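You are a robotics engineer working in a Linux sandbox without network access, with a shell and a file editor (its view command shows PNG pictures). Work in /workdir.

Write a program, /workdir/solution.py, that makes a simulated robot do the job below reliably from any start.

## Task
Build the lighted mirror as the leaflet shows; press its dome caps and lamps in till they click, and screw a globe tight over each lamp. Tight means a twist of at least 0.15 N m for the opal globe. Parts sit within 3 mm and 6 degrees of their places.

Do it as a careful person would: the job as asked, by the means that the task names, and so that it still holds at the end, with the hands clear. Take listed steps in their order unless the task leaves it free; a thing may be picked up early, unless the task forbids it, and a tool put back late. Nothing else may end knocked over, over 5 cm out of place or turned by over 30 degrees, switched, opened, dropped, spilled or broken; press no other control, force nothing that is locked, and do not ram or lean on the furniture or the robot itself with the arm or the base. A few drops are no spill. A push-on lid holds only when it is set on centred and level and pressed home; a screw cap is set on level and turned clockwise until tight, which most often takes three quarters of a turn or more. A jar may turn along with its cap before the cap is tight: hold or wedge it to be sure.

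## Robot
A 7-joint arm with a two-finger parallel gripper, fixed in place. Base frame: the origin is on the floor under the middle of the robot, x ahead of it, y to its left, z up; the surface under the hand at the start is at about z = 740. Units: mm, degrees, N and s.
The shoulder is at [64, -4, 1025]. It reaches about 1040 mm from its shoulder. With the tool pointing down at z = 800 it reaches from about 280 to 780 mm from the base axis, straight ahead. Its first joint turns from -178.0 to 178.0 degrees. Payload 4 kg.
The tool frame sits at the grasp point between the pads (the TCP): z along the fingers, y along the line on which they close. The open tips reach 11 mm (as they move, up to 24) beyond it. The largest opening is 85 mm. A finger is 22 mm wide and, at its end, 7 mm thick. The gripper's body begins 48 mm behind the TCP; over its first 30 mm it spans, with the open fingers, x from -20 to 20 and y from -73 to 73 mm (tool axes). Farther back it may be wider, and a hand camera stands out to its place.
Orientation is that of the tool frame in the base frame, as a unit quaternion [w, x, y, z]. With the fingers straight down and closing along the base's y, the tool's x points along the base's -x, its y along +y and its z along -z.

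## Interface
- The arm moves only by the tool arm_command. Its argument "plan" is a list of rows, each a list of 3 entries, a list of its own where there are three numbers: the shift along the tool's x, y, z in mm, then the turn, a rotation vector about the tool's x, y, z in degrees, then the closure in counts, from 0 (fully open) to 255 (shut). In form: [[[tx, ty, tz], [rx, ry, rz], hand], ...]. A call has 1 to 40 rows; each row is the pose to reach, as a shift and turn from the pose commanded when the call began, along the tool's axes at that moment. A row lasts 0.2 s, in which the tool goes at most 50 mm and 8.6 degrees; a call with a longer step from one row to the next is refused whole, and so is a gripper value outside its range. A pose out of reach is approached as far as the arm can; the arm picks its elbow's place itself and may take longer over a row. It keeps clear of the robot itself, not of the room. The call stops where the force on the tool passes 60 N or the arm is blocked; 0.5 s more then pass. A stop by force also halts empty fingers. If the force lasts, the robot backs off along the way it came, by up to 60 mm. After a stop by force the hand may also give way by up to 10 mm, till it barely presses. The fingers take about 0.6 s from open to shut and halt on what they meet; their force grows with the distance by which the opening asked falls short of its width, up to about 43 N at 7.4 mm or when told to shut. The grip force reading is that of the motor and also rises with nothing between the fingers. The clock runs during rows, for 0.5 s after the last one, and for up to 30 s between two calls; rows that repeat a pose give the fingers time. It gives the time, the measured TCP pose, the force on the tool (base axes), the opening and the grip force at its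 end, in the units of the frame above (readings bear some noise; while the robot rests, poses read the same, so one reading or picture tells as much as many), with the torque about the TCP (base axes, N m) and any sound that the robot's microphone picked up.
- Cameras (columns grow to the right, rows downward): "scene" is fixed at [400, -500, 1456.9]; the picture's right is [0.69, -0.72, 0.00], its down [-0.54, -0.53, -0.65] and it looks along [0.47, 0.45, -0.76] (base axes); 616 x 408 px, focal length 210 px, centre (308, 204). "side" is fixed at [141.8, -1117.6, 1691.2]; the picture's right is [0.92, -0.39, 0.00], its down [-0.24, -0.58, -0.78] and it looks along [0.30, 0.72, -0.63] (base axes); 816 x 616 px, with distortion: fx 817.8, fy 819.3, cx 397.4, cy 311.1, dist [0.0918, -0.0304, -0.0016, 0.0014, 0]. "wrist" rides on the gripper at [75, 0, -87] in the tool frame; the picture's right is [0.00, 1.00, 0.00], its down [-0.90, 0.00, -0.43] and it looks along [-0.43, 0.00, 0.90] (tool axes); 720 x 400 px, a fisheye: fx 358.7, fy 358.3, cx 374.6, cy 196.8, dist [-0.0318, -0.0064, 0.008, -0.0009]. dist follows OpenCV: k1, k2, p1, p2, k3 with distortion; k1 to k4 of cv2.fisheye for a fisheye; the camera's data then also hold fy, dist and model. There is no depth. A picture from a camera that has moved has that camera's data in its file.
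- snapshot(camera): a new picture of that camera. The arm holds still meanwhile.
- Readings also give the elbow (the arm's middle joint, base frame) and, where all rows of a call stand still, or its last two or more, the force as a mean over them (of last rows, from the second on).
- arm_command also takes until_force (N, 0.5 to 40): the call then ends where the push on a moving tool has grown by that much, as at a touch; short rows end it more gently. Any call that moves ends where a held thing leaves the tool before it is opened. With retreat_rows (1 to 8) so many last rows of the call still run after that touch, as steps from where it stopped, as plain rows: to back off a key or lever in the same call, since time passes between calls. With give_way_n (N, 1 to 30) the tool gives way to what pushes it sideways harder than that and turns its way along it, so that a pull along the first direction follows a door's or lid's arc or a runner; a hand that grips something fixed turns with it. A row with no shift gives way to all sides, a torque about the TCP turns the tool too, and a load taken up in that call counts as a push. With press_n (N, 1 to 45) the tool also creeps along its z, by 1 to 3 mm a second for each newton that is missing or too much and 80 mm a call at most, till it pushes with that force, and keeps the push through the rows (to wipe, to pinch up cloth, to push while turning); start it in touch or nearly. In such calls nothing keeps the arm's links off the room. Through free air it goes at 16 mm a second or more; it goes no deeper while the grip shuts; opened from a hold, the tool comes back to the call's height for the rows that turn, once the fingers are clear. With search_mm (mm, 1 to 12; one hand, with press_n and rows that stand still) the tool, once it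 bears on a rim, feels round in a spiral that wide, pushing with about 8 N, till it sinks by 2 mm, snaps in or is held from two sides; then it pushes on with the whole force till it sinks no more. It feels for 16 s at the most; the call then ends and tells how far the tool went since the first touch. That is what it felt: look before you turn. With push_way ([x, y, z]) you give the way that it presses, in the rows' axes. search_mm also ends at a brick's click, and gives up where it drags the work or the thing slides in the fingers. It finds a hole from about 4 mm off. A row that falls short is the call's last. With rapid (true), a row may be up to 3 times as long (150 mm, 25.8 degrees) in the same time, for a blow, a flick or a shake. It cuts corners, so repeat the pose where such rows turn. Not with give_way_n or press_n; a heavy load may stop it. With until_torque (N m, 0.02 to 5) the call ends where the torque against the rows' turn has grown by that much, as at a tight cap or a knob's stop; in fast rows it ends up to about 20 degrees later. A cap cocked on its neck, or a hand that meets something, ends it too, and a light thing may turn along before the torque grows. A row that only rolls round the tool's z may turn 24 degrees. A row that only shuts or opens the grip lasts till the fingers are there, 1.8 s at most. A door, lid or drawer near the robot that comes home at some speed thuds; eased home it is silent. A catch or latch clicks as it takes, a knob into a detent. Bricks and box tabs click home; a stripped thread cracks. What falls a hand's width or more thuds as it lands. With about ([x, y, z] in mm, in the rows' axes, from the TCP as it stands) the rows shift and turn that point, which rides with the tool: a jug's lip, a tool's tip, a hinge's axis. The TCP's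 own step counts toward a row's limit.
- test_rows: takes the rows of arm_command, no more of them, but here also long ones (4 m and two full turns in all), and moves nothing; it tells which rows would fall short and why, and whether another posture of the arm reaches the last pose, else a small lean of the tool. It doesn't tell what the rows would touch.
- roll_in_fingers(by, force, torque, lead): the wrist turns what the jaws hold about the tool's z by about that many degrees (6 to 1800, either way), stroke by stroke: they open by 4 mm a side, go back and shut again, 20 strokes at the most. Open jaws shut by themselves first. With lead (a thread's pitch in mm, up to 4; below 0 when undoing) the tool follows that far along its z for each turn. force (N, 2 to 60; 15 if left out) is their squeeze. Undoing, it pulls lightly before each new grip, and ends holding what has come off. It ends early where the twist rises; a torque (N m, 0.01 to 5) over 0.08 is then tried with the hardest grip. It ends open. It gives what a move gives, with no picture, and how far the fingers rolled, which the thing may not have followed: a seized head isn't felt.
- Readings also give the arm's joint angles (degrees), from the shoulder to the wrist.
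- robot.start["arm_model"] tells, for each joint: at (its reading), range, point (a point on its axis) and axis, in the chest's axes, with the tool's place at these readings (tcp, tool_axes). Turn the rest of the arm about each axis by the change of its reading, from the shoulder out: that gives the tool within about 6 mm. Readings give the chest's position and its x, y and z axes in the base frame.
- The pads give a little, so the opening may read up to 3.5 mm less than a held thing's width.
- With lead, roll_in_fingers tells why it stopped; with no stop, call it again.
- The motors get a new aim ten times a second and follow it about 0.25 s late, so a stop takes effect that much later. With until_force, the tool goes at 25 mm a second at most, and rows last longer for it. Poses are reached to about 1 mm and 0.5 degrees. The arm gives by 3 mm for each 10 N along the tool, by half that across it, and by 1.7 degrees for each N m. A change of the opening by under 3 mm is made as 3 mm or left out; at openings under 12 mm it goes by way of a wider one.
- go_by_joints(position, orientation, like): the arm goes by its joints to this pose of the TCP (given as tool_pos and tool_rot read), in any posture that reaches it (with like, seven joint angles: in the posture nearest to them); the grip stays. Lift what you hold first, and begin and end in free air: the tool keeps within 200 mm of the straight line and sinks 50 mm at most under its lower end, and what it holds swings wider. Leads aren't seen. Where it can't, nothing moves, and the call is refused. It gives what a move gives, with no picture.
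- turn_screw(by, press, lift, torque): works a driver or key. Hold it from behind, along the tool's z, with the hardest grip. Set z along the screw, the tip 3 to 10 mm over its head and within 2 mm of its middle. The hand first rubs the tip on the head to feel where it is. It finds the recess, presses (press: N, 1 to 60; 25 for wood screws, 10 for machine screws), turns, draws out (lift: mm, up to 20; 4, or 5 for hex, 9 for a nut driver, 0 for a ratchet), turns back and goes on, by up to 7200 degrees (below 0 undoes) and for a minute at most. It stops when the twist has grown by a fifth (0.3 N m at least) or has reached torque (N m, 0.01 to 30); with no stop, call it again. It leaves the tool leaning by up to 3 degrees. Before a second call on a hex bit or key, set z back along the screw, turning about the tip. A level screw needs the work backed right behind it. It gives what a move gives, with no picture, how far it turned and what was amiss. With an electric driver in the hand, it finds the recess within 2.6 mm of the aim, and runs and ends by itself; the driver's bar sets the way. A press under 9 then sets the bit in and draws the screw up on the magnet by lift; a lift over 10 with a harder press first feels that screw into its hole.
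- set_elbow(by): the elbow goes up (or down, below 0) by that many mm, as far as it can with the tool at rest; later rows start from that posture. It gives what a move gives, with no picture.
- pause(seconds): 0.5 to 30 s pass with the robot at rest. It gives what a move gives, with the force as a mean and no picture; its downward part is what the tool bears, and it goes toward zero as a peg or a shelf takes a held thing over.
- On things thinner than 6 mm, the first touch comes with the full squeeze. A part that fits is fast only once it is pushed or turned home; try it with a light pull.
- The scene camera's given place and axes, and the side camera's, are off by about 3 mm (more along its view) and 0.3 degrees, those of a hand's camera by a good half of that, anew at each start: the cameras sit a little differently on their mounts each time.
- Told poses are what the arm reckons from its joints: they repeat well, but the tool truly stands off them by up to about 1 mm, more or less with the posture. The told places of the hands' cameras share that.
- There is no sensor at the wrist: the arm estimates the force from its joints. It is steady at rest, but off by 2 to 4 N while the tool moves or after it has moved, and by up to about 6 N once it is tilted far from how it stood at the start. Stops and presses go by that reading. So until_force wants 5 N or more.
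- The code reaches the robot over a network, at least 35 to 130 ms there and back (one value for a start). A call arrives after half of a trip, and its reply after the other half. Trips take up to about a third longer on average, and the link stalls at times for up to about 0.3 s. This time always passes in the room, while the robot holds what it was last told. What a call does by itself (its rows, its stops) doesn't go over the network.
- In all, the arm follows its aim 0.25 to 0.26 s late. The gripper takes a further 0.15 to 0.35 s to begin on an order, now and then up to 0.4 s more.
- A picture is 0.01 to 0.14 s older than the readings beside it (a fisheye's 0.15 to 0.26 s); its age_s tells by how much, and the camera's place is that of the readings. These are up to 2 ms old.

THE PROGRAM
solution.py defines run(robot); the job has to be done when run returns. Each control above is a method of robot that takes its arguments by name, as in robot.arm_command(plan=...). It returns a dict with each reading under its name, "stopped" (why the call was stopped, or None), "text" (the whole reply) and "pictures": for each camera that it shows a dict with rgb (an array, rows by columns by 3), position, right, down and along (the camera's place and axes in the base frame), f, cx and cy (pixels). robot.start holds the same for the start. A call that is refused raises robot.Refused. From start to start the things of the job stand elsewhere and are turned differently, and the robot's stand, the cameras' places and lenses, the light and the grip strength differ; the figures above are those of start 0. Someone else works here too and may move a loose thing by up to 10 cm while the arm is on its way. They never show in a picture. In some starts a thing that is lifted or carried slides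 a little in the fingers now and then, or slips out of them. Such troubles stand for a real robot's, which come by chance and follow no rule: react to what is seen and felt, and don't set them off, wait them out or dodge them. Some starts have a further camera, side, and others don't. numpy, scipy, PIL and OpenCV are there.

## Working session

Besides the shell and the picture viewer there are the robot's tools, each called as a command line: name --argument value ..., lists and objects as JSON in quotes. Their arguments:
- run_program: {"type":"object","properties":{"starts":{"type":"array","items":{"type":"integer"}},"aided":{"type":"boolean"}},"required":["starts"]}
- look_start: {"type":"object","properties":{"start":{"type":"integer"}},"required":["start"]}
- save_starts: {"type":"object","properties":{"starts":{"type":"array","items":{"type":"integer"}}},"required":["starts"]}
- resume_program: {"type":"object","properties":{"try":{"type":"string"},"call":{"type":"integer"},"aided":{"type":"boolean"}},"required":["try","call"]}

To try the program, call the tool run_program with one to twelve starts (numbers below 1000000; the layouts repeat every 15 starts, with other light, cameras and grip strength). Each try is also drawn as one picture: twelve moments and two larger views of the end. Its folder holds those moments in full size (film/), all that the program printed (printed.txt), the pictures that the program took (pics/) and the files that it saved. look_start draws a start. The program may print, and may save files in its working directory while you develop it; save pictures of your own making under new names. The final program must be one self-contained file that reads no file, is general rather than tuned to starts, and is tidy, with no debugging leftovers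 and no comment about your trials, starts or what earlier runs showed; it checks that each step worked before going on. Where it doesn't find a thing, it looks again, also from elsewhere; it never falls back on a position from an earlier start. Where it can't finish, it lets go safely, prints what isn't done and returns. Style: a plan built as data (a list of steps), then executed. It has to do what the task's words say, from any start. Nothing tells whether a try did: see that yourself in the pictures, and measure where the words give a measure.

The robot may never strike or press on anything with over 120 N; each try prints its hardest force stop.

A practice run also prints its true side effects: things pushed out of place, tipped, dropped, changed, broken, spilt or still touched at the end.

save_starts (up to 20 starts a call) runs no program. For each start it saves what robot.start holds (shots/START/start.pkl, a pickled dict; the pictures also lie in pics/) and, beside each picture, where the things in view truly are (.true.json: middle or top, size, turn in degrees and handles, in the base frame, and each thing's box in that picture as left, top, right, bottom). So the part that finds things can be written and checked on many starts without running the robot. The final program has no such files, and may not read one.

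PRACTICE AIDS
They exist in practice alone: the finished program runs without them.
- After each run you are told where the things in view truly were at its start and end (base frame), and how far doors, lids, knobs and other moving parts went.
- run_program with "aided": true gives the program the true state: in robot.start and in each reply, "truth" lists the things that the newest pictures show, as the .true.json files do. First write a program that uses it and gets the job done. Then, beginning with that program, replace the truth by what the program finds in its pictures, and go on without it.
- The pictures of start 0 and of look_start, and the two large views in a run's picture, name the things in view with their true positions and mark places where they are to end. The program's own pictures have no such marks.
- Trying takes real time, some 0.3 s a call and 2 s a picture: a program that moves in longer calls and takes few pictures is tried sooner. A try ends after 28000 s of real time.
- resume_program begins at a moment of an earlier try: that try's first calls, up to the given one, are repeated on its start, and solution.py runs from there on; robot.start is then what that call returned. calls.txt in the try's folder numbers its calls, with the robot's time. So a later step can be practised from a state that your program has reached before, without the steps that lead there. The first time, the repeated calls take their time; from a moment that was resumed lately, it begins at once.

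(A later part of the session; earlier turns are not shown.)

```bash
cd /workdir; cat src/25_fitting.py src/50_arm.py
```

```text
# ---------------------------------------------------------------- fitting shapes to pictures

RED, BLUE = 0, 2


@dataclass
class Edged:
    """A convex piece whose outline shows as a step in one colour: inside brighter (1), darker (-1) or either (0)."""
    points: np.ndarray
    channel: int
    sign: int
    straight: bool = True
    of_hand: bool = False


def outline(view, points, straight):
    """Points on the outline of a convex body under the camera, and its outward direction in the picture."""
    rays = points - view.eye
    corners = points[cv2.convexHull((rays[:, :2] / -rays[:, 2:]).astype(np.float32), returnPoints=False)[:, 0]]
    sides = np.roll(corners, -1, 0) - corners
    lengths = np.linalg.norm(sides, axis=1)
    spacing = norm(rays.mean(0)) / 150
    counts = np.maximum(1, np.round(lengths / spacing).astype(int)) if straight else (lengths < 5).astype(int)
    side = np.repeat(np.arange(len(corners)), counts)
    share = np.concatenate([(np.arange(n) + 0.5) / max(n, 1) for n in counts])
    marks = corners[side] + sides[side] * share[:, None]
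    along = view.project(marks + 0.01 * sides[side]) - view.project(marks)
    return marks, along[:, ::-1] * [-1, 1] / (np.linalg.norm(along, axis=1, keepdims=True) + 1e-12)


def find_edges(view, piece, pose, reach):
    """Looks across the outline for its step. Gives the marks that found one, where, their normals, and how many looked."""
    marks, normals = outline(view, apply(pose, piece.points), piece.straight)
    offsets = np.arange(-reach - 2, reach + 2.1, 0.5)
    pixels = view.project(marks)[:, None] + offsets[:, None] * normals[:, None]
    seen = (sample(view.clear, pixels).min(1) > 0) | piece.of_hand
    profile = sample(view.rgb[..., piece.channel].astype(np.float32), pixels)
    step = -ndimage.gaussian_filter1d(profile, 1.6, order=1) / (np.median(profile, 1, keepdims=True) + 20)
    step = step * piece.sign if piece.sign else np.abs(step)
    best = (step * (1 - 0.4 * (offsets / offsets[-1]) ** 2))[:, 2:-2].argmax(1) + 2
    before, peak, after = (step[np.arange(len(marks)), best + i] for i in (-1, 0, 1))
    good = seen & (peak > 0.018) & (peak >= before) & (peak >= after)
    offset = offsets[best] + 0.25 * (after - before) / np.maximum(2 * peak - before - after, 1e-9)
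    found = view.project(marks) + offset[:, None] * normals
    return apply(inverse(pose), marks[good]), found[good], normals[good], int(seen.sum())


def fit_edges(views, pieces, guess, slack, reaches=(6, 3, 2)):
    """The pose that lays the pieces' outlines on the pictures, and the share of outline that then fits.

    slack tells how far the thing may be from the guess, along and about its own axes.
    """
    six = np.zeros(6)
    for reach in reaches:
        edges = []
        for view in views:
            marks, found, normals, looked = zip(*(find_edges(view, p, guess @ nudge(six), reach) for p in pieces))
            edges.append((view, np.concatenate(marks), np.concatenate(found), np.concatenate(normals), sum(looked)))

        def misses(values):
            pose = guess @ nudge(values)
            return np.concatenate([((view.project(apply(pose, marks)) - found) * normals).sum(1)
                                   for view, marks, found, normals, _ in edges])

        def costs(values):
            miss = misses(values)
            return np.concatenate([miss / np.sqrt(1 + (3 * miss / reach) ** 2), values / slack])

        six = least_squares(costs, six, x_scale=slack, max_nfev=12).x
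    return guess @ nudge(six), np.sum(np.abs(misses(six)) < 1) / max(sum(e[4] for e in edges), 60)


def calibrate(views):
    """Corrects the camera's place on the hand from where the pads appear."""
    slack, offsets = np.array([3, 3, 3, 0.02, 0.02, 0.02]), []
    for view in views:
        pieces = [Edged(pad, RED, -1, of_hand=True) for pad in pads(view.width)]
        pose, fit = max((fit_edges([view], pieces, view.tool @ shift(0, 0, z), slack, (10, 6, 3, 2, 1))
                         for z in (-4, 0, 4)), key=lambda result: result[1])
        if fit > 0.42:
            offsets.append((inverse(pose) @ view.tool)[:3, 3])
    if not offsets:
        raise Trouble("the camera does not show the fingers")
    views[0].camera.mount = shift(*np.median(offsets, 0)) @ views[0].camera.mount


@dataclass
class Painted:
    """A small thing as it looks: convex pieces in one tint, with flat marks (corners, normal) in another."""
    pieces: list
    tint: tuple
    marks: list = ()
    mark_tint: tuple = (0, 0)
    shiny: bool = False


class Patch:
    """The piece of a picture round a point, to be compared with drawings of a small thing."""

    FINE = 4

    def __init__(self, view, shape, point, radius):
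        self.view, self.shape = view, shape
        half = math.ceil(radius * view.camera.focal[0] / norm(point - view.eye))
        self.size = 2 * half
        self.corner = np.round(view.project(point)) - half
        pixels = np.dstack(np.meshgrid(np.arange(self.size), np.arange(self.size))) + self.corner
        self.clear = sample(view.clear, pixels)[..., None].astype(np.float32)
        self.tint = sample(view.tint, pixels)
        if shape.shiny:
            self.tint[sample(view.rgb[..., RED], pixels) > 225] = shape.tint
        # What is unlike the wood may be another thing, so leaving it uncovered costs only so much.
        strength = np.linalg.norm(self.tint, axis=-1, keepdims=True)
        self.behind = self.tint * np.maximum(1 - 0.15 / (strength + 1e-6), 0)

    def draw(self, pose):
        """How much of each pixel the thing covers, and how much its marks do."""
        def fill(points, value):
            pixels = ((self.view.project(apply(pose, points)) - self.corner + 0.5) * self.FINE - 0.5) * 16
            cv2.fillConvexPoly(canvas, cv2.convexHull(np.round(pixels).astype(np.int32)), value, shift=4)

        canvas = np.zeros((self.size * self.FINE, self.size * self.FINE, 2), np.uint8)
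        eye = apply(inverse(pose), self.view.eye)
        for piece in self.shape.pieces:
            fill(piece, (255, 0))
        for corners, normal in self.shape.marks:
            if np.dot(eye - corners[0], normal) > 0:
                fill(corners, (255, 255))
        cover = cv2.resize(canvas, (self.size, self.size), interpolation=cv2.INTER_AREA).astype(np.float32) / 255
        cover = cv2.GaussianBlur(cover, (0, 0), 0.9)
        return cover[..., :1], cover[..., 1:]

    def misses(self, pose, blur):
        cover, marks = self.draw(pose)
        drawn = (1 - cover) * self.behind + (cover - marks) * np.float32(self.shape.tint)
        drawn += marks * np.float32(self.shape.mark_tint)
        return cv2.GaussianBlur((drawn - self.tint) * self.clear, (0, 0), blur).ravel()

    def likeness(self, pose):
        """The share of the drawing that the picture bears out."""
        inside = (self.draw(pose)[0] * self.clear).ravel() > 0.8
        miss = np.linalg.norm(self.misses(pose, 0.7).reshape(-1, 2), axis=1)
        return np.sum(miss[inside] < 0.07 + 0.3 * abs(self.shape.tint[1])) / max(inside.sum(), 100)


def misfit(patches, pose, blur):
    return sum(float(np.sum(patch.misses(pose, blur) ** 2)) for patch in patches)


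def fit_drawing(patches, guess, slack, blurs):
    """The pose at which the drawings match the patches best; one step is taken at each blur."""
    six, slack = np.zeros(6), np.asarray(slack, float)
    free = np.flatnonzero(slack)
    for blur in blurs:
        def misses(values):
            return np.concatenate([patch.misses(guess @ nudge(values), blur) for patch in patches])

        steps = np.array([0.3, 0.3, 0.3, 1.5, 1.5, 2.5]) * max(1, blur / 1.5)
        miss = misses(six)
        slopes = np.column_stack([(misses(six + step) - misses(six - step)) / (2 * step.sum())
                                  for step in np.diag(steps)[free]])
        pull = 0.3 / slack[free] ** 2
        six[free] -= np.linalg.solve(slopes.T @ slopes + np.diag(pull), slopes.T @ miss + pull * six[free])
    return guess @ nudge(six)
# ---------------------------------------------------------------- the arm

SHUT = 255


def closure_for(width):
    return int(round(np.clip((85.0 - width) * 3.0, 0, SHUT)))


class Arm:
    """Moves the tool to poses in the base frame. Rows count from the commanded pose, so that is tracked."""

    def __init__(self, robot):
        self.robot = robot
        self.state = robot.start
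        self.aim = self.pose
        self.aim_samples = 1
        self.closure = closure_for(self.width)
        self.camera = Camera(robot.start["pictures"]["wrist"], self.pose)
        self.shoulder = np.add(robot.start["chest position"], robot.start["arm_model"]["point"][0]) * [1, 1, 0]
        self.shoulder[2] = robot.start["chest position"][2]

    @property
    def pose(self):
        w, x, y, z = self.state["tool_rot"]
        pose = shift(*self.state["tool_pos"])
        pose[:3, :3] = Rotation.from_quat([x, y, z, w]).as_matrix()
        return pose

    @property
    def width(self):
        return self.state["width"]

    @property
    def stopped(self):
        return self.state["stopped"] or ""

    @property
    def clicked(self):
        return any(line.startswith("heard") and ("snap" in line or "click" in line)
                   for line in self.state["text"].splitlines())

    def look(self):
        picture = self.robot.snapshot(camera="wrist")["pictures"]["wrist"]
        return View(self.camera, picture["rgb"], self.pose, self.width)

    # -- reach

    def wrist_of(self, pose):
        return pose[..., :3, 3] - WRIST_TO_TCP * pose[..., :3, 2] - self.shoulder

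    def strain(self, poses):
        """How near poses come to the arm's limits: 0 is easy, over 1 is out of reach."""
        wrist = self.wrist_of(poses)
        span = np.linalg.norm(wrist, axis=-1, keepdims=True)
        along = wrist / span
        across = UP - along * along[..., 2:]
        across /= np.linalg.norm(across, axis=-1, keepdims=True)
        foot = np.clip((UPPER_ARM ** 2 - FOREARM ** 2 + span ** 2) / (2 * span), -UPPER_ARM, UPPER_ARM)
        forearm = wrist - along * foot - across * np.sqrt(UPPER_ARM ** 2 - foot ** 2)
        forearm /= np.linalg.norm(forearm, axis=-1, keepdims=True)
        x, y, z = (poses[..., :3, i] for i in range(3))
        bend = np.degrees(np.arccos(np.clip((forearm * z).sum(-1), -1, 1)))
        sideways = np.cross(across, along)
        hinge = np.cross(forearm, z) + 0.3 * sideways
        roll = np.degrees(np.arctan2((hinge * x).sum(-1), -(hinge * y).sum(-1)))
        twist = np.degrees(np.arccos(np.clip((hinge * sideways).sum(-1) / np.linalg.norm(hinge, axis=-1), -1, 1)))
        heading = np.degrees(np.arctan2(x[..., 1] + y[..., 0], x[..., 0] - y[..., 1])
                             - np.arctan2(wrist[..., 1], wrist[..., 0]))
        span = span[..., 0]
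        return np.maximum.reduce([(span - 620) / 102, (400 - span) / 90, (bend - 80) / 25, (np.abs(roll) - 105) / 45,
                                  (np.abs(wrap(heading)) - 120) / 45, (twist - 70) / 40, np.zeros_like(span)])

    def path(self, start, goal, step=45.0, turn=8.0):
        """Poses from start to goal; the hand turns the way round that its last joint allows."""
        (lean0, heading0), (lean1, heading1) = lean_and_heading(start), lean_and_heading(goal)
        side0, side1 = bearing(self.wrist_of(start)), bearing(self.wrist_of(goal))
        roll0 = wrap(heading0 - side0)
        if abs(roll0) > 150 and abs(self.state["joint angles"][6]) > 100:
            roll0 = self.state["joint angles"][6] + wrap(roll0 - self.state["joint angles"][6])
        spin = wrap(heading1 - heading0)
        if abs(spin) > 10:
            spin = wrap(heading1 - side1) + side1 - roll0 - side0
        way = goal[:3, 3] - start[:3, 3]
        count = max(1, math.ceil(norm(way) / step), math.ceil(math.hypot(norm(lean1 - lean0), spin) / turn))
        while True:
            poses = [shift(*(start[:3, 3] + way * t)) @ rot(lean0 + (lean1 - lean0) * t)
                     @ hand_turn(heading0 + spin * t) for t in np.arange(count + 1) / count]
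            if max(norm(turn_of(a.T @ b)) for a, b in zip(poses, poses[1:])) <= turn + 0.01:
                return poses[1:]
            count += 1

    # -- moves

    def rows(self, rows, **options):
        """One call of arm_command; rows are (shift, turn) pairs."""
        plan = [[[float(v) for v in way], [float(v) for v in turn], self.closure] for way, turn in rows]
        self.state = self.robot.arm_command(plan=plan, **options)
        start, end = self.aim, self.aim @ nudge(np.concatenate(rows[-1]))
        way = end[:3, 3] - start[:3, 3]
        if "on the row's line" in self.state["text"] and norm(way) > 1 and norm(rows[-1][1]) < 2:
            self.aim = shift(*(way * np.dot(way, self.pose[:3, 3] - start[:3, 3]) / np.dot(way, way))) @ start
            self.aim_samples = min(self.aim_samples, 2)
        elif self.stopped or "press_n" in options or "give_way_n" in options:
            self.aim, self.aim_samples = self.pose, 0
        else:
            self.aim = end

    def _learn_aim(self):
        """In free air the tool stands at the commanded pose but for friction, which averages out."""
        miss = inverse(self.aim) @ self.pose
        if norm(miss[:3, 3]) > 2.5 or norm(turn_of(miss)) > 1.5:
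            self.aim_samples = 0
        self.aim_samples += 1
        self.aim = self.aim @ nudge(np.concatenate([miss[:3, 3], turn_of(miss)]) * max(1 / self.aim_samples, 0.2))

    def follow(self, poses, rest=2, **options):
        """Goes through poses in as few calls as will do; returns False where a call was stopped."""
        poses = list(poses) + [poses[-1]] * rest
        while poses:
            rows, base = [], inverse(self.aim)
            for pose in poses[:40]:
                local = base @ pose
                way, turn = local[:3, 3], turn_of(local)
                last_way, last_turn = rows[-1] if rows else (np.zeros(3), np.zeros(3))
                if rows and (norm(turn - last_turn) > 8.5 or norm(way - last_way) > 49.5):
                    break
                rows.append((way, turn))
            self.rows(rows, **options)
            if self.stopped:
                return False
            poses = poses[len(rows):]
        return True

    def move(self, goal, step=45.0, turn=7.5, rest=2):
        """A straight move through free air."""
        return self.move_through([goal], step, turn, rest)

    def move_through(self, goals, step=45.0, turn=7.5, rest=2):
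        poses = [self.aim]
        for goal in goals:
            poses += self.path(poses[-1], goal, step, turn)
        done = self.follow(poses[1:], rest)
        if done:
            self._learn_aim()
        return done

    def go_by_joints(self, goal):
        """Goes to a pose in the plain posture, elbow up."""
        side = bearing(self.wrist_of(goal))
        x, y, z, w = Rotation.from_matrix(goal[:3, :3]).as_quat()
        like = [side, 20.0, 0.0, 90.0, 0.0, 60.0, wrap(lean_and_heading(goal)[1] - side)]
        self.state = self.robot.go_by_joints(position=goal[:3, 3].tolist(), orientation=[w, x, y, z], like=like)
        self.aim, self.aim_samples = (self.pose, 0) if self.stopped else (goal, 2)

    def stay(self, rows=1, **options):
        self.rows([(np.zeros(3), np.zeros(3))] * rows, **options)

    def grip(self, closure):
        self.closure = closure
        self.stay()
```

```bash
cd /workdir; cat t/dev.py t/data.py t/c2.py t/p1.py t/o1.py
```

```text
import pickle, time
np.set_printoptions(precision=2,suppress=True,linewidth=200)
LOG=open('log.txt','w',buffering=1)
def log(*a): print(*a,file=LOG)
class Spy:
    """logs the calls and keeps the pictures"""
    def __init__(s,robot): s.r=robot; s.start=robot.start; s.Refused=robot.Refused; s.n=0; s.last=robot.start; s.t0=time.time(); s.tag=''
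    def __getattr__(s,name):
        def f(**k):
            s.n+=1; t=time.time()
            o=getattr(s.r,name)(**k)
            if name=='snapshot':
                p=dict(o['pictures'][k['camera']]); rgb=p.pop('rgb')
                cv2.imwrite('v%04d.png'%s.n,np.ascontiguousarray(rgb[:,:,::-1]))
                pickle.dump(dict(picture=p,truth=o.get('truth'),tag=s.tag,state={a:b for a,b in s.last.items() if a not in('pictures','truth')}),open('v%04d.pkl'%s.n,'wb'))
                log('#%d snap %s'%(s.n,s.tag))
            elif 'tool_pos' in o:
                s.last=o
                std=('time','tool_pos','tool_rot','force','wrist_torque','width','gripper_force','joint angles','elbow','chest','joints allow','mean force')
                extra=[l.replace("the force on the tool changed by as much as was asked; the commanded pose now lies on the row's line, as far along as the tool got",'TOUCH') for l in o['text'].split('\n') if not l.startswith(std)]
                log('#%d'%s.n,name[:4],len(k.get('plan',[])),{a:b for a,b in k.items() if a not in('plan','position','orientation','like','push_way')} or '','t',o['time'],'r%.0f'%(time.time()-s.t0),o['tool_pos'],'F',o['force'],'Tz',o['wrist_torque'][2],'w',o['width'],'j',[round(j) for j in o['joint angles']],*extra)
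            return o
        return f
CAM=shift(75.2,0,-87.5)@np.array([[0,-.9024,-.4309,0],[1,0,0,0],[0,-.4309,.9024,0],[0,0,0,1]])
def aimed(pt,dist,heading,pitch):
    R=hand_turn(heading,pitch); c=R@CAM
    return shift(*(np.array(pt,float)-dist*c[:3,2]-c[:3,3]))@R
import sys,glob,pickle,cv2,numpy as np
sys.path.insert(0,'/workdir'); sys.path.insert(0,'/workdir/t')
from lib import *
from show import sheet
np.set_printoptions(precision=2,suppress=True,linewidth=200)
def tool_of(st):
    w,x,y,z=st['tool_rot']; p=shift(*st['tool_pos']); p[:3,:3]=Rotation.from_quat([x,y,z,w]).as_matrix(); return p
def view(f,cam=None):
    o=pickle.load(open(f,'rb')); T=tool_of(o['state'])
    v=View(cam or Camera(o['picture'],T),cv2.imread(f[:-3]+'png')[:,:,::-1],T,o['state']['width']); v.tag=o['tag']; v.truth=o['truth']; v.name=f; v.state=o['state']; return v
def camera_of(d):
    import os
    c=d+'/camera.pkl'
    if os.path.exists(c): return pickle.load(open(c,'rb'))
    fs=sorted(glob.glob(d+'/v*.pkl'))[:9]; cam=view(fs[0]).camera; vs=[view(f,cam) for f in fs]
    calibrate(vs); cam.wood=wood_colour(vs); pickle.dump(cam,open(c,'wb')); return cam
def views(d,tag=None):
    cam=camera_of(d)
    return [view(f,cam) for f in sorted(glob.glob(d+'/v*.pkl')) if tag is None or pickle.load(open(f,'rb'))['tag'].startswith(tag)]
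def crop(v,pt,r=40,s=4,img=None):
    c=np.round(v.project(pt)).astype(int); im=np.pad(v.rgb if img is None else img,((200,200),(200,200),(0,0)))
    c=np.clip(c,-100,[800,500])
    return cv2.resize(im[c[1]+200-r:c[1]+200+r,c[0]+200-r:c[0]+200+r],None,fx=s,fy=s,interpolation=cv2.INTER_CUBIC)

def overlay(v,pts,s=2,col=(0,255,0),im=None):
    if im is None: im=cv2.resize(v.rgb,None,fx=s,fy=s,interpolation=cv2.INTER_CUBIC)
    for p in pts: cv2.circle(im,tuple(np.round(((p+.5)*s-.5)*16).astype(int)),12,col,-1,cv2.LINE_AA,4)
    return im
def true_frame(v):
    fr=[t for t in v.truth if 'frame' in t['name']][0]; return flat_pose(fr['centre'][0],fr['centre'][1],740,fr['yaw']+90)
def run(robot):
    robot=Spy(robot); a=Arm(robot)
    fr=[t for t in robot.start['truth'] if 'frame' in t['name']][0]
    F=flat_pose(fr['centre'][0],fr['centre'][1],740,fr['yaw']+90); h=fr['yaw']+90
    parts={}
    def look(tag):
        robot.tag=tag; o=robot.snapshot(camera='wrist')
        for t in o['truth']:
            if t['name'] in('dome cap','capsule lamp','opal globe') and not any(norm(np.subtract(t['centre'],k))<4 for k in parts): parts[tuple(t['centre'])]=t
    def pose(p,dist,pitch,dh=0,side=0):
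        az=bearing(p-a.shoulder)
        while True:
            g=aimed(p,dist,az+dh,pitch)@shift(0,side,0)
            if a.strain(g)<0.8 or pitch>60: return g
            pitch+=5
    a.go_by_joints(pose(np.array([560,0,740.]),420,25)); a.stay(1); look('first')
    for x,pitch,ys in((-230,10,(340,0,-340)),(-20,25,(-340,0,340)),(170,40,(340,0,-340))):
        for y in ys:
            a.move(pose(apply(F,[x,y,0]),400,pitch)); look('survey')
    pn=[t for t in robot.start['truth'] if 'pane' in t['name']][0]
    for dh in(0,70): a.move(pose(np.array(pn['centre']),230,25,dh)); look('pane')
    for y,dh in ((115,0),(-115,0)):
        a.move(pose(apply(F,[0,y,30]),190,5,dh)); look('frame')
    a.move(aimed(apply(F,[-220,0,0]),190,h,0)); look('pads')
    for w in(45,16):
        a.grip(closure_for(w)); a.stay(1); look('pads')
    a.grip(0)
    for c,t in sorted(parts.items(),key=lambda k:bearing(np.subtract(k[0],a.shoulder))):
        c=np.array(c,float); d=200
        q=apply(inverse(F),c)
        for side in(-50,50):
            g=pose(c,d,20,0,side)
            if q[0]>120 and abs(q[1])<300: g=pose(c,230,45,0,side)
            if q[1]>450: g=pose(c,d,20,0,side+60)
            a.move(g); look('part %s %d %d %d'%(t['name'].split()[1],*c))
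            if a.stopped: print('stopped',a.stopped)
    print(len(parts),[(t['name'][-4:],t['tilt']) for t in parts.values() if t['tilt'] not in(0,90)])
from t.data import *
import time
def lamp(q):
    r,top,ch,z0,dz,cw,cl,bw,bt,bl,wu,wb,cu,cb=q
    marks=[(apply(rot_z(a),box((r,),(-cw,cw),(z-cl,z+cl))),rot_z(a)[:3,0]) for a in range(0,360,60) for z in(z0-dz,z0,z0+dz)]
    return Painted([turned_shape((r,0),(r,top-ch),(r-ch,top)),box((-bw,bw),(-bt,bt),(-bl,0))],(wu,wb),marks,(cu,cb))
ql=np.array([7.1,22.2,2.2,10.6,5.46,1.6,1.7,6.2,2.6,9.7,-.09,.22,.12,-.5])
def lying(c,yaw,roll): return flat_pose(*c,yaw)@rot_y(-90)@rot_z(roll)@shift(0,0,-10)
def find_lamp(vs,c,S):
    ps=[Patch(v,S,c,26) for v in vs]
    H=sorted([lying(c,y,0) for y in range(0,360,20)],key=lambda p:misfit(ps,p,4))[:3]
    H=[fit_drawing(ps,p,[6,6,6,20,20,30],(4,4,3,2,1.5)) for p in H]
    H=[p@f@rot_z(r) for p in H for f in(np.eye(4),shift(0,0,21.2)@rot_x(180)) for r in range(0,180,15)]
    H=sorted(H,key=lambda p:misfit(ps,p,1.5))[:4]
    H=[fit_drawing(ps,p,[6,6,6,20,20,30],(2,1.5,1,.7,.7)) for p in H]
    H.sort(key=lambda p:misfit(ps,p,.7))
    return H[0],ps,[round(misfit(ps,p,.7),1) for p in H]
def show(ps,P):
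    o=[]
    for p in ps:
        cover,marks=p.draw(P); m=p.misses(P,.5).reshape(p.size,p.size,2)
        for a in(p.tint[...,1]*220+128,m[...,1]*300+128): o.append(cv2.resize(np.clip(a,0,255).astype(np.uint8),(240,240),interpolation=cv2.INTER_CUBIC))
    return o
def pairs(kind,starts=(5,7,14)):
    for s in starts:
        vs=views(f'runs/008_start{s}','part '+kind)
        for a,b in zip(vs[::2],vs[1::2]):
            c=np.array(a.tag.split()[2:],float)
            if all(40<v.project(c)[1]<300 for v in(a,b)): yield [a,b],c
def shapefit2(items,shape,q,steps,slack,radius,n=4):
    q=q.copy()
    for it in range(n):
        A=0;B=0
        for k,(vs,c,P) in enumerate(items):
            ps=[Patch(v,shape(q),c,radius) for v in vs]; P=fit_drawing(ps,P,slack,(.7,.7)); items[k]=(vs,c,P)
            def f(q,P):
                for p in ps: p.shape=shape(q)
                return np.concatenate([p.misses(P,.7) for p in ps])
            m=f(q,P); J=[(f(q+np.eye(len(q))[i]*steps[i],P)-f(q-np.eye(len(q))[i]*steps[i],P))/2 if steps[i] else m*0 for i in range(len(q))]
            K=np.column_stack([f(q,P@nudge(np.eye(6)[i]*[.3,.3,.3,1.5,1.5,2.5][i]))-m for i in np.flatnonzero(slack)]); J=np.column_stack(J); J=J-K@np.linalg.solve(K.T@K+.05*np.eye(K.shape[1]),K.T@J)
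            A=A+J.T@J;B=B+J.T@m
        q-=np.linalg.solve(A+.05*np.eye(len(q)),B)*steps; print(q)
    return q
if __name__=='__main__':
    ims=[];items=[]
    for vs,c in pairs('lamp'):
        t=time.time(); P,ps,cs=find_lamp(vs,c+[2,-2,0],lamp(ql)); 
        print(c,apply(P,[0,0,6])-c,'tilt %.1f roll %.1f'%(angle_between(P[:3,2],UP),wrap(math.degrees(math.atan2(P[2,1],P[2,0])),180)),cs,np.array([p.likeness(P) for p in ps]),round(time.time()-t,1))
        ims+=show(ps,P); items.append((vs,c,P))
    q=shapefit2(items[1:],lamp,ql,np.array([.2]*10+[.02]*4),[6,6,6,20,20,30],26,8)
    sheet(ims[:32],8,'v/a.png')
from t.data import *
def ortho(vs,F,z,xs,ys,best=False):
    X,Y=np.meshgrid(xs,ys,indexing='ij'); P=apply(F,np.dstack([X,Y,np.full_like(X,z)])); acc=0;W=1e-9
    for v in vs:
        px=v.project(P); d=v.eye-P; w=(d[...,2]/np.linalg.norm(d,axis=2))**(30 if best else 6)*sample(v.clear,px)
        acc=acc+sample(v.rgb,px)*w[...,None]; W=W+w
    return np.clip(acc/W[...,None]*1.25,0,255).astype(np.uint8)
if __name__=='__main__':
    ims=[]
    for s in (14,5):
        vs=views(f'runs/008_start{s}','survey'); F=true_frame(vs[4])
        im=ortho(vs,F,4,np.arange(520,-420,-1.),np.arange(760,-760,-1.),True).copy()
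        for x in range(-400,501,100): cv2.line(im,(0,520-x),(12,520-x),(255,0,0),1); cv2.putText(im,str(x),(14,524-x),0,.4,(255,0,0))
        for y in range(-700,701,100): cv2.line(im,(760-y,0),(760-y,12),(255,0,0),1); cv2.putText(im,str(y),(745-y,24),0,.4,(255,0,0))
        ims.append(im)
    sheet(ims,1,'v/a.png')
```

View /workdir/start0/pics/000_side.png

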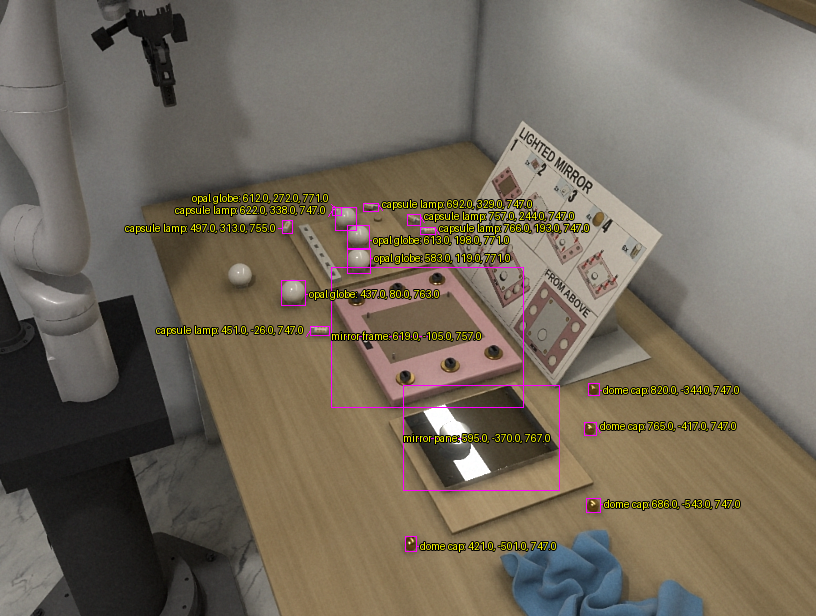

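```bash
cd /workdir; cat t/f1.py t/f3.py t/f4.py t/p2.py t/e3.py t/e4.py | cut -c1-260; python3 -m t.o1
```

```text
from t.shapefit import *
def frame_shape(q):
    L,W,r,pl,pw,pz,rr,rz,sx,sy,rb,rt=q
    body=np.vstack([box((-W+a,W-a),(-L+a,L-a),(z,)) for a,z in((rb,0),(.3*rb,.3*rb),(0,rb+.01),(0,22-r),(.3*r,22-.3*r),(r,22))])
    return [Edged(body,BLUE,1),Edged(box((-pl,pl),(-pw,pw),(pz,)),BLUE,-1)]+[Edged(turned_shape((rr,22),(rt,rz),(9.5,34),count=48)+[x,y,0],BLUE,-1,False) for x in(-sx,0,sx) for y in(-sy,sy)]
q0=np.array([150,120,2,90,70,22,16,24,83,115.,2,15.5])
if __name__=='__main__':
  vs=views('runs/007_start5','cal')+views('runs/007_start4','cal')+views('runs/008_start7','frame')
  Fs=[true_frame(v) for v in vs]
  P0=[fit_edges([v],frame_shape(q0),F,np.array([5,5,5,.5,.5,2]),(8,4,2))[0] for v,F in zip(vs,Fs)]
  qs=np.ones(12); qs[9]=.001; qs[5]=.001
  q,Ps=shapefit([[v] for v in vs],frame_shape,q0,qs,P0,np.array([5,5,5,1,1,2]),(3,2,2))
  for v,F,P in zip(vs,Fs,Ps):
    D=inverse(F)@P; print(v.name[5:],round(lean_and_heading(v.tool)[1]),(D@shift(0,0,22))[:3,3],turn_of(D))
  v=vs[-1]; im=None
  for p in frame_shape(q):
    im=overlay(v,v.project(outline(v,apply(Ps[-1],p.points),p.straight)[0]),2.6,im=im); overlay(v,find_edges(v,p,Ps[-1],2)[1],2.6,(255,0,0),im)
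  sheet([im],1,'v/a.png')
from t.f1 import *
def sh(q):
    r,pz,rr,rz,sx,sy,pl,pw,sr=q
    s=frame_shape([150,120,r,pl,pw,pz,rr,rz,sx,sy,r,rr]); 
    return s[:2]+[Edged(turned_shape((rr,22),(rr,rz),(sr,34),count=48)+[x,y,0],BLUE,-1,False) for x in(-sx,0,sx) for y in(-sy,sy)]
vs=views('runs/007_start5','cal')+views('runs/007_start1','cal')+views('runs/007_start7','cal')+views('runs/008_start7','frame')+views('runs/008_start14','frame')
q=[3,22.2,16.2,24,82.5,115,90.3,70.3,9]
Fs=[true_frame(v) for v in vs]
P0=[fit_edges([v],sh(q),F,np.array([5,5,5,.5,.5,2]),(8,4,2))[0] for v,F in zip(vs,Fs)]
q,Ps=shapefit([[v] for v in vs],sh,q,np.ones(9),P0,np.array([5,5,5,1,1,2]),(2,2,2))
print(np.mean([(inverse(F)@P@shift(0,0,22))[:3,3] for F,P in zip(Fs,Ps)],0))
ims=[]
for v,P in list(zip(vs,Ps))[-4:]:
    for x,y in((82.5,115),(0,115),(82.5,-115),(0,-115),(80,60),(80,-60)):
        c=v.project(apply(P,[x,y,28]))
        if abs(c[0]-370)<170 and 35<c[1]<360:
            im=cv2.resize(np.clip(v.rgb*1.5,0,255).astype(np.uint8),None,fx=5,fy=5,interpolation=cv2.INTER_CUBIC)
            if abs(y)>100: pts=np.vstack([turned_shape((9.5,34)),box((-3,3),(-7,7),(34,))])+[x,y,0]
            else: pts=turned_shape((2.25,22),(2.25,34),count=8)+[x,y,0]
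            overlay(v,v.project(apply(P,pts)),5,im=im); c=(c*5).astype(int); ims.append(im[c[1]-160:c[1]+160,c[0]-160:c[0]+160])
sheet(ims[:12],6,'v/a.png')
from t.shapefit import *
vs=views('runs/008_start5'); F=true_frame(vs[5])
def near(p,d,amax=60): return [v for v in vs if norm(v.eye-p)<d and angle_between(v.eye-p,UP)<amax and sample(v.clear,v.project(p)[None,None]).min()>0]
# tray
T=F@flat_pose(-15,298,0,-1)
def tray(q):
    rx,rw,rl,rh,S,px,p0,py,pr,ph=q
    return [Edged(box((rx-rw,rx+rw),(-rl,rl),(8,rh)),BLUE,1),Edged(box((-S,S),(-S,S),(8,)),RED,1)]+[Edged(turned_shape((pr,ph))+[x,y,0],RED,1,False) for x in(px,p0) for y in(-py,0,py) if x>30 or y<-30]
V=near(T[:3,3],330)[:12]; q=[-81,11,105,16,114,77,3,74,8,14]
P=[fit_edges([v],tray(q)[:2],T,np.array([4,4,1,.1,.1,2]),(8,4,2))[0] for v in V]
q,P=shapefit([[v] for v in V],tray,q,np.ones(10)*3,P,np.array([3,3,.3,.1,.1,1]),(4,3,2,2)); ims=[]
for v,p in list(zip(V,P))[:2]:
    im=None
    for e in tray(q): im=overlay(v,v.project(outline(v,apply(p,e.points),e.straight)[0]),1.35,im=im)
    ims.append(im)
# pane and board
pn=[t for v in vs for t in v.truth if 'pane' in t['name']][0]; T=flat_pose(*pn['centre'][:2],756,pn['yaw']+90)
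def pane(q):
    a,b,bx,br,bh,oy,ox,S=q
    return [Edged(box((-a,a),(-b,b),(0,4)),RED,0),Edged(turned_shape((br,bh),count=48)+[bx,0,0],RED,0,False),Edged(box((ox-S,ox+S),(oy-S,oy+S),(-8,)),RED,1)]
V=near(T[:3,3],430,50); q=[95,75,-40,24,22,-27,0,114]
P=[fit_edges([v],pane(q)[:1],T,np.array([4,4,1,.1,.1,2]),(8,4,2))[0] for v in V]
q,P=shapefit([[v] for v in V],pane,q,np.ones(8)*3,P,np.array([3,3,.5,.1,.1,1]),(4,3,2,2))
v,p=[(v,p) for v,p in zip(V,P) if v.tag=='pane'][1]; im=None
for e in pane(q): im=overlay(v,v.project(outline(v,apply(p,e.points),e.straight)[0]),1.35,im=im)
ims.append(im)
# leaflet
L=F@flat_pose(149,-14,0,-3.8); v=vs[9]; im=None
for lean,c in((25,(255,0,0)),(30,(0,255,0))):
    pts=[apply(L@rot_y(lean),[0,y,z]) for y in(-208,208) for z in range(0,300,5)]+[apply(L,[x,y,0]) for y in(-208,208) for x in range(0,191,5)]
    im=overlay(v,v.project(np.array(pts)),1.35,c,im)
ims.append(im)
sheet(ims,2,'v/a.png')
from t.p1 import *
def cap(q): return Painted([turned_shape((q[0],0),(q[1],5),(q[2],9),(q[3],11.5),(q[4],13.2),(q[5],14))],(q[6],q[7]),shiny=True)
def globe(q):
    R,L,rn,u,b=q
    return Painted([turned_shape(*[(R*math.sin(a),R*math.cos(a)) for a in np.radians(np.arange(0,181,10))],count=36),turned_shape((rn,-L),(rn,-15))],(u,b))
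items=[];gl=[]
for s in(5,7,14):
    vs=views(f'runs/008_start{s}'); T={tuple(t['centre']):t for v in vs for t in v.truth}
    for c,t in T.items():
        c=np.array(c,float)
        ok=[v for v in vs if norm(v.eye-c)<300 and sample(v.clear,(v.project(c)+np.mgrid[-40:41:10,-40:41:10].T)).min()>0]
        ok.sort(key=lambda v:-angle_between(v.eye-c,UP))
        if 'cap' in t['name'] and t['tilt']==0 and ok:
            for v in ok[:3]:
                if angle_between(v.eye-c,UP)>30: items.append(([v],c,shift(*c)@shift(0,0,-7)))
        if 'globe' in t['name'] and ok and s!=14:
            if t['tilt']==0: gl+=[([v],c,shift(*c)@shift(0,0,1.5)) for v in ok[:2] if angle_between(v.eye-c,UP)>45]
            else: ly=(ok[-3:],c); print(t,len(ok))
print(len(items),len(gl),[round(angle_between(v[0].eye-c,UP)) for v,c,_ in items])
q=shapefit2(items,cap,np.array([8,8,7.3,5.7,3.5,1,.15,-.4]),np.array([.2]*6+[.02]*2),[3,3,.3,0,0,0],16,5)
ims=[]
for vs,c,P in items[:4]: ims+=[crop(vs[0],c,20,6),show([Patch(vs[0],cap(q),c,16)],P)[1]]
qg=np.array([21.3,24.7,12.7,-.1,.22]); vs,c=ly
ps=[Patch(v,globe(qg),c,36) for v in vs]
P=min((shift(*c)@rot_z(y)@rot_y(67) for y in range(0,360,15)),key=lambda p:misfit(ps,p,2)); P=fit_drawing(ps,P,[5,5,5,20,20,0],(3,2,1,1,1)); print(P[:3,3],angle_between(P[:3,2],UP))
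gl=[(vs,c,P)]+gl
q=shapefit2(gl[:1],globe,qg,np.array([.2]*3+[.02]*2),[3,3,3,20,20,0],36,4); P=gl[0][2];print(P[:3,3],angle_between(P[:3,2],UP))
for vs,c,P in gl[:3]:
    for v in vs: ims+=[crop(v,c,60,2),show([Patch(v,globe(q),c,36)],P)[1]]
sheet(ims[:24],8,'v/a.png')
def lampR(yaw):  # lying, blade toward yaw, blade on edge
    h=Rz(yaw)@V(1,0,0); z=-h; x=V(0,0,1); return np.column_stack([x,np.cross(z,x),z])
def run(robot):
    a=Arm(robot); t0=time.time()
    a.home((500,-100,1000),0)
    a.move([451,-26,820],H(-29),hand=cnt(34))
    c,yaw=a.find('lamp',V(451,-26),'wrist')
    c=c-4*(Rz(yaw)@V(1,0,0))
    a.move(c+[0,0,90],H(yaw))
    a.fine(c+[0,0,40],H(yaw)); a.snap('l0')
    a.fine(c+[0,0,19],H(yaw)); a.grip(255); a.snap('l1')
    a.rel([0,0,80]); a.move([440,-200,846],H(0)); a.move([440,-200,816],H(90))
    a.fine([440,-200,772],H(90)); a.rel([0,0,-12],step=2,until_force=6); a.grip(cnt(30)); a.snap('l2')
    a.rel([0,0,50])
    c,yaw=a.find('lamp',V(440,-200),'wrist')
    R=H(90,60); o=c+V(0,8,0)
    corner=o+V(0,-12,-6); p=corner-R@V(-11,0,24.2)
    a.move(p+[0,0,60],R); a.fine(p+[0,0,15],R); a.snap('l3')
    a.rel([0,0,-20],step=2,until_force=6); print('touch',a.p-p); a.fine(a.cp+[0,0,1.0],R); a.snap('l4')
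    a.grip(255); a.snap('l5')
    Ro=lampR(90); rel_R=a.R.T@Ro; rel_p=a.R.T@(o-a.p); print(rel_p)
    a.rel([0,0,80]); a.snap('l6'); a.find('lamp',V(440,-200),'wrist')
    Rt=H(90,-30)
    s=V(536,10,774); p=s-Rt@rel_p
    a.move(p+[0,0,60],Rt); a.fine(p+[0,0,12],Rt); a.snap('l7'); a.find('lamp',s,'wrist')
    a.rel([0,0,-16],step=1.5,until_force=6); print('touch',a.p-p); a.snap('l8')
    a.still(10,press_n=25,search_mm=4,push_way=[float(x) for x in Rt.T@V(0,0,-1)]); print('end',a.p-p); a.snap('l9')
    a.grip(cnt(30)); a.rel([0,0,60]); a.snap('l10'); a.find('lamp',s,'wrist')
    # globe
    a.move([437,80,900],H(0),hand=cnt(70)); c,_=a.find('globe',V(437,80),'wrist'); a.fine(c+[0,0,50],H(0)); a.snap('g0')
    a.fine(c+[0,0,11],H(0)); a.grip(255); a.snap('g1')
    a.rel([0,0,90]); a.move([536,10,864],H(0)); a.fine([536,10,838],H(0)); a.snap('g2')
    a.rel([0,0,-45],step=3,until_force=6); a.snap('g3'); a.still(3); a.find('globe',s,'wrist')
    for i in range(8):
        o=a.call('arm_command',plan=[[[0,0,0],[0,0,10*k],255] for k in range(1,16)],press_n=6,until_torque=0.25); a.find('globe',s,'wrist'); print(a.last['joint angles'])
        if o['stopped']: break
        a.grip(cnt(56)); a.call('arm_command',plan=[[[0,0,0],[0,0,-22.5*k],a.hand] for k in range(1,8)]); a.grip(255)
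    a.grip(cnt(70)); a.rel([0,0,60]); a.snap('g5'); print(time.time()-t0)
def run(robot):
    a=Arm(robot); a.hand=255; s=V(537,10)
    def turn(d,n=1,hold=2,**k):
        o=a.call('arm_command',plan=[[[0,0,0],[0,0,d*min(i,n)/n],a.hand] for i in range(1,n+1+hold)],**k); print('     j7',o['joint angles'][6], 'psi %.1f'%np.degrees(np.arctan2(a.R[1,0],a.R[0,0])))
    turn(10,2)
    for i in range(30):
        turn(4)
        if i%4==3: a.find('globe',s,'wrist')
        if 'heard' in a.last['text']: break
    a.find('globe',s,'wrist')
```

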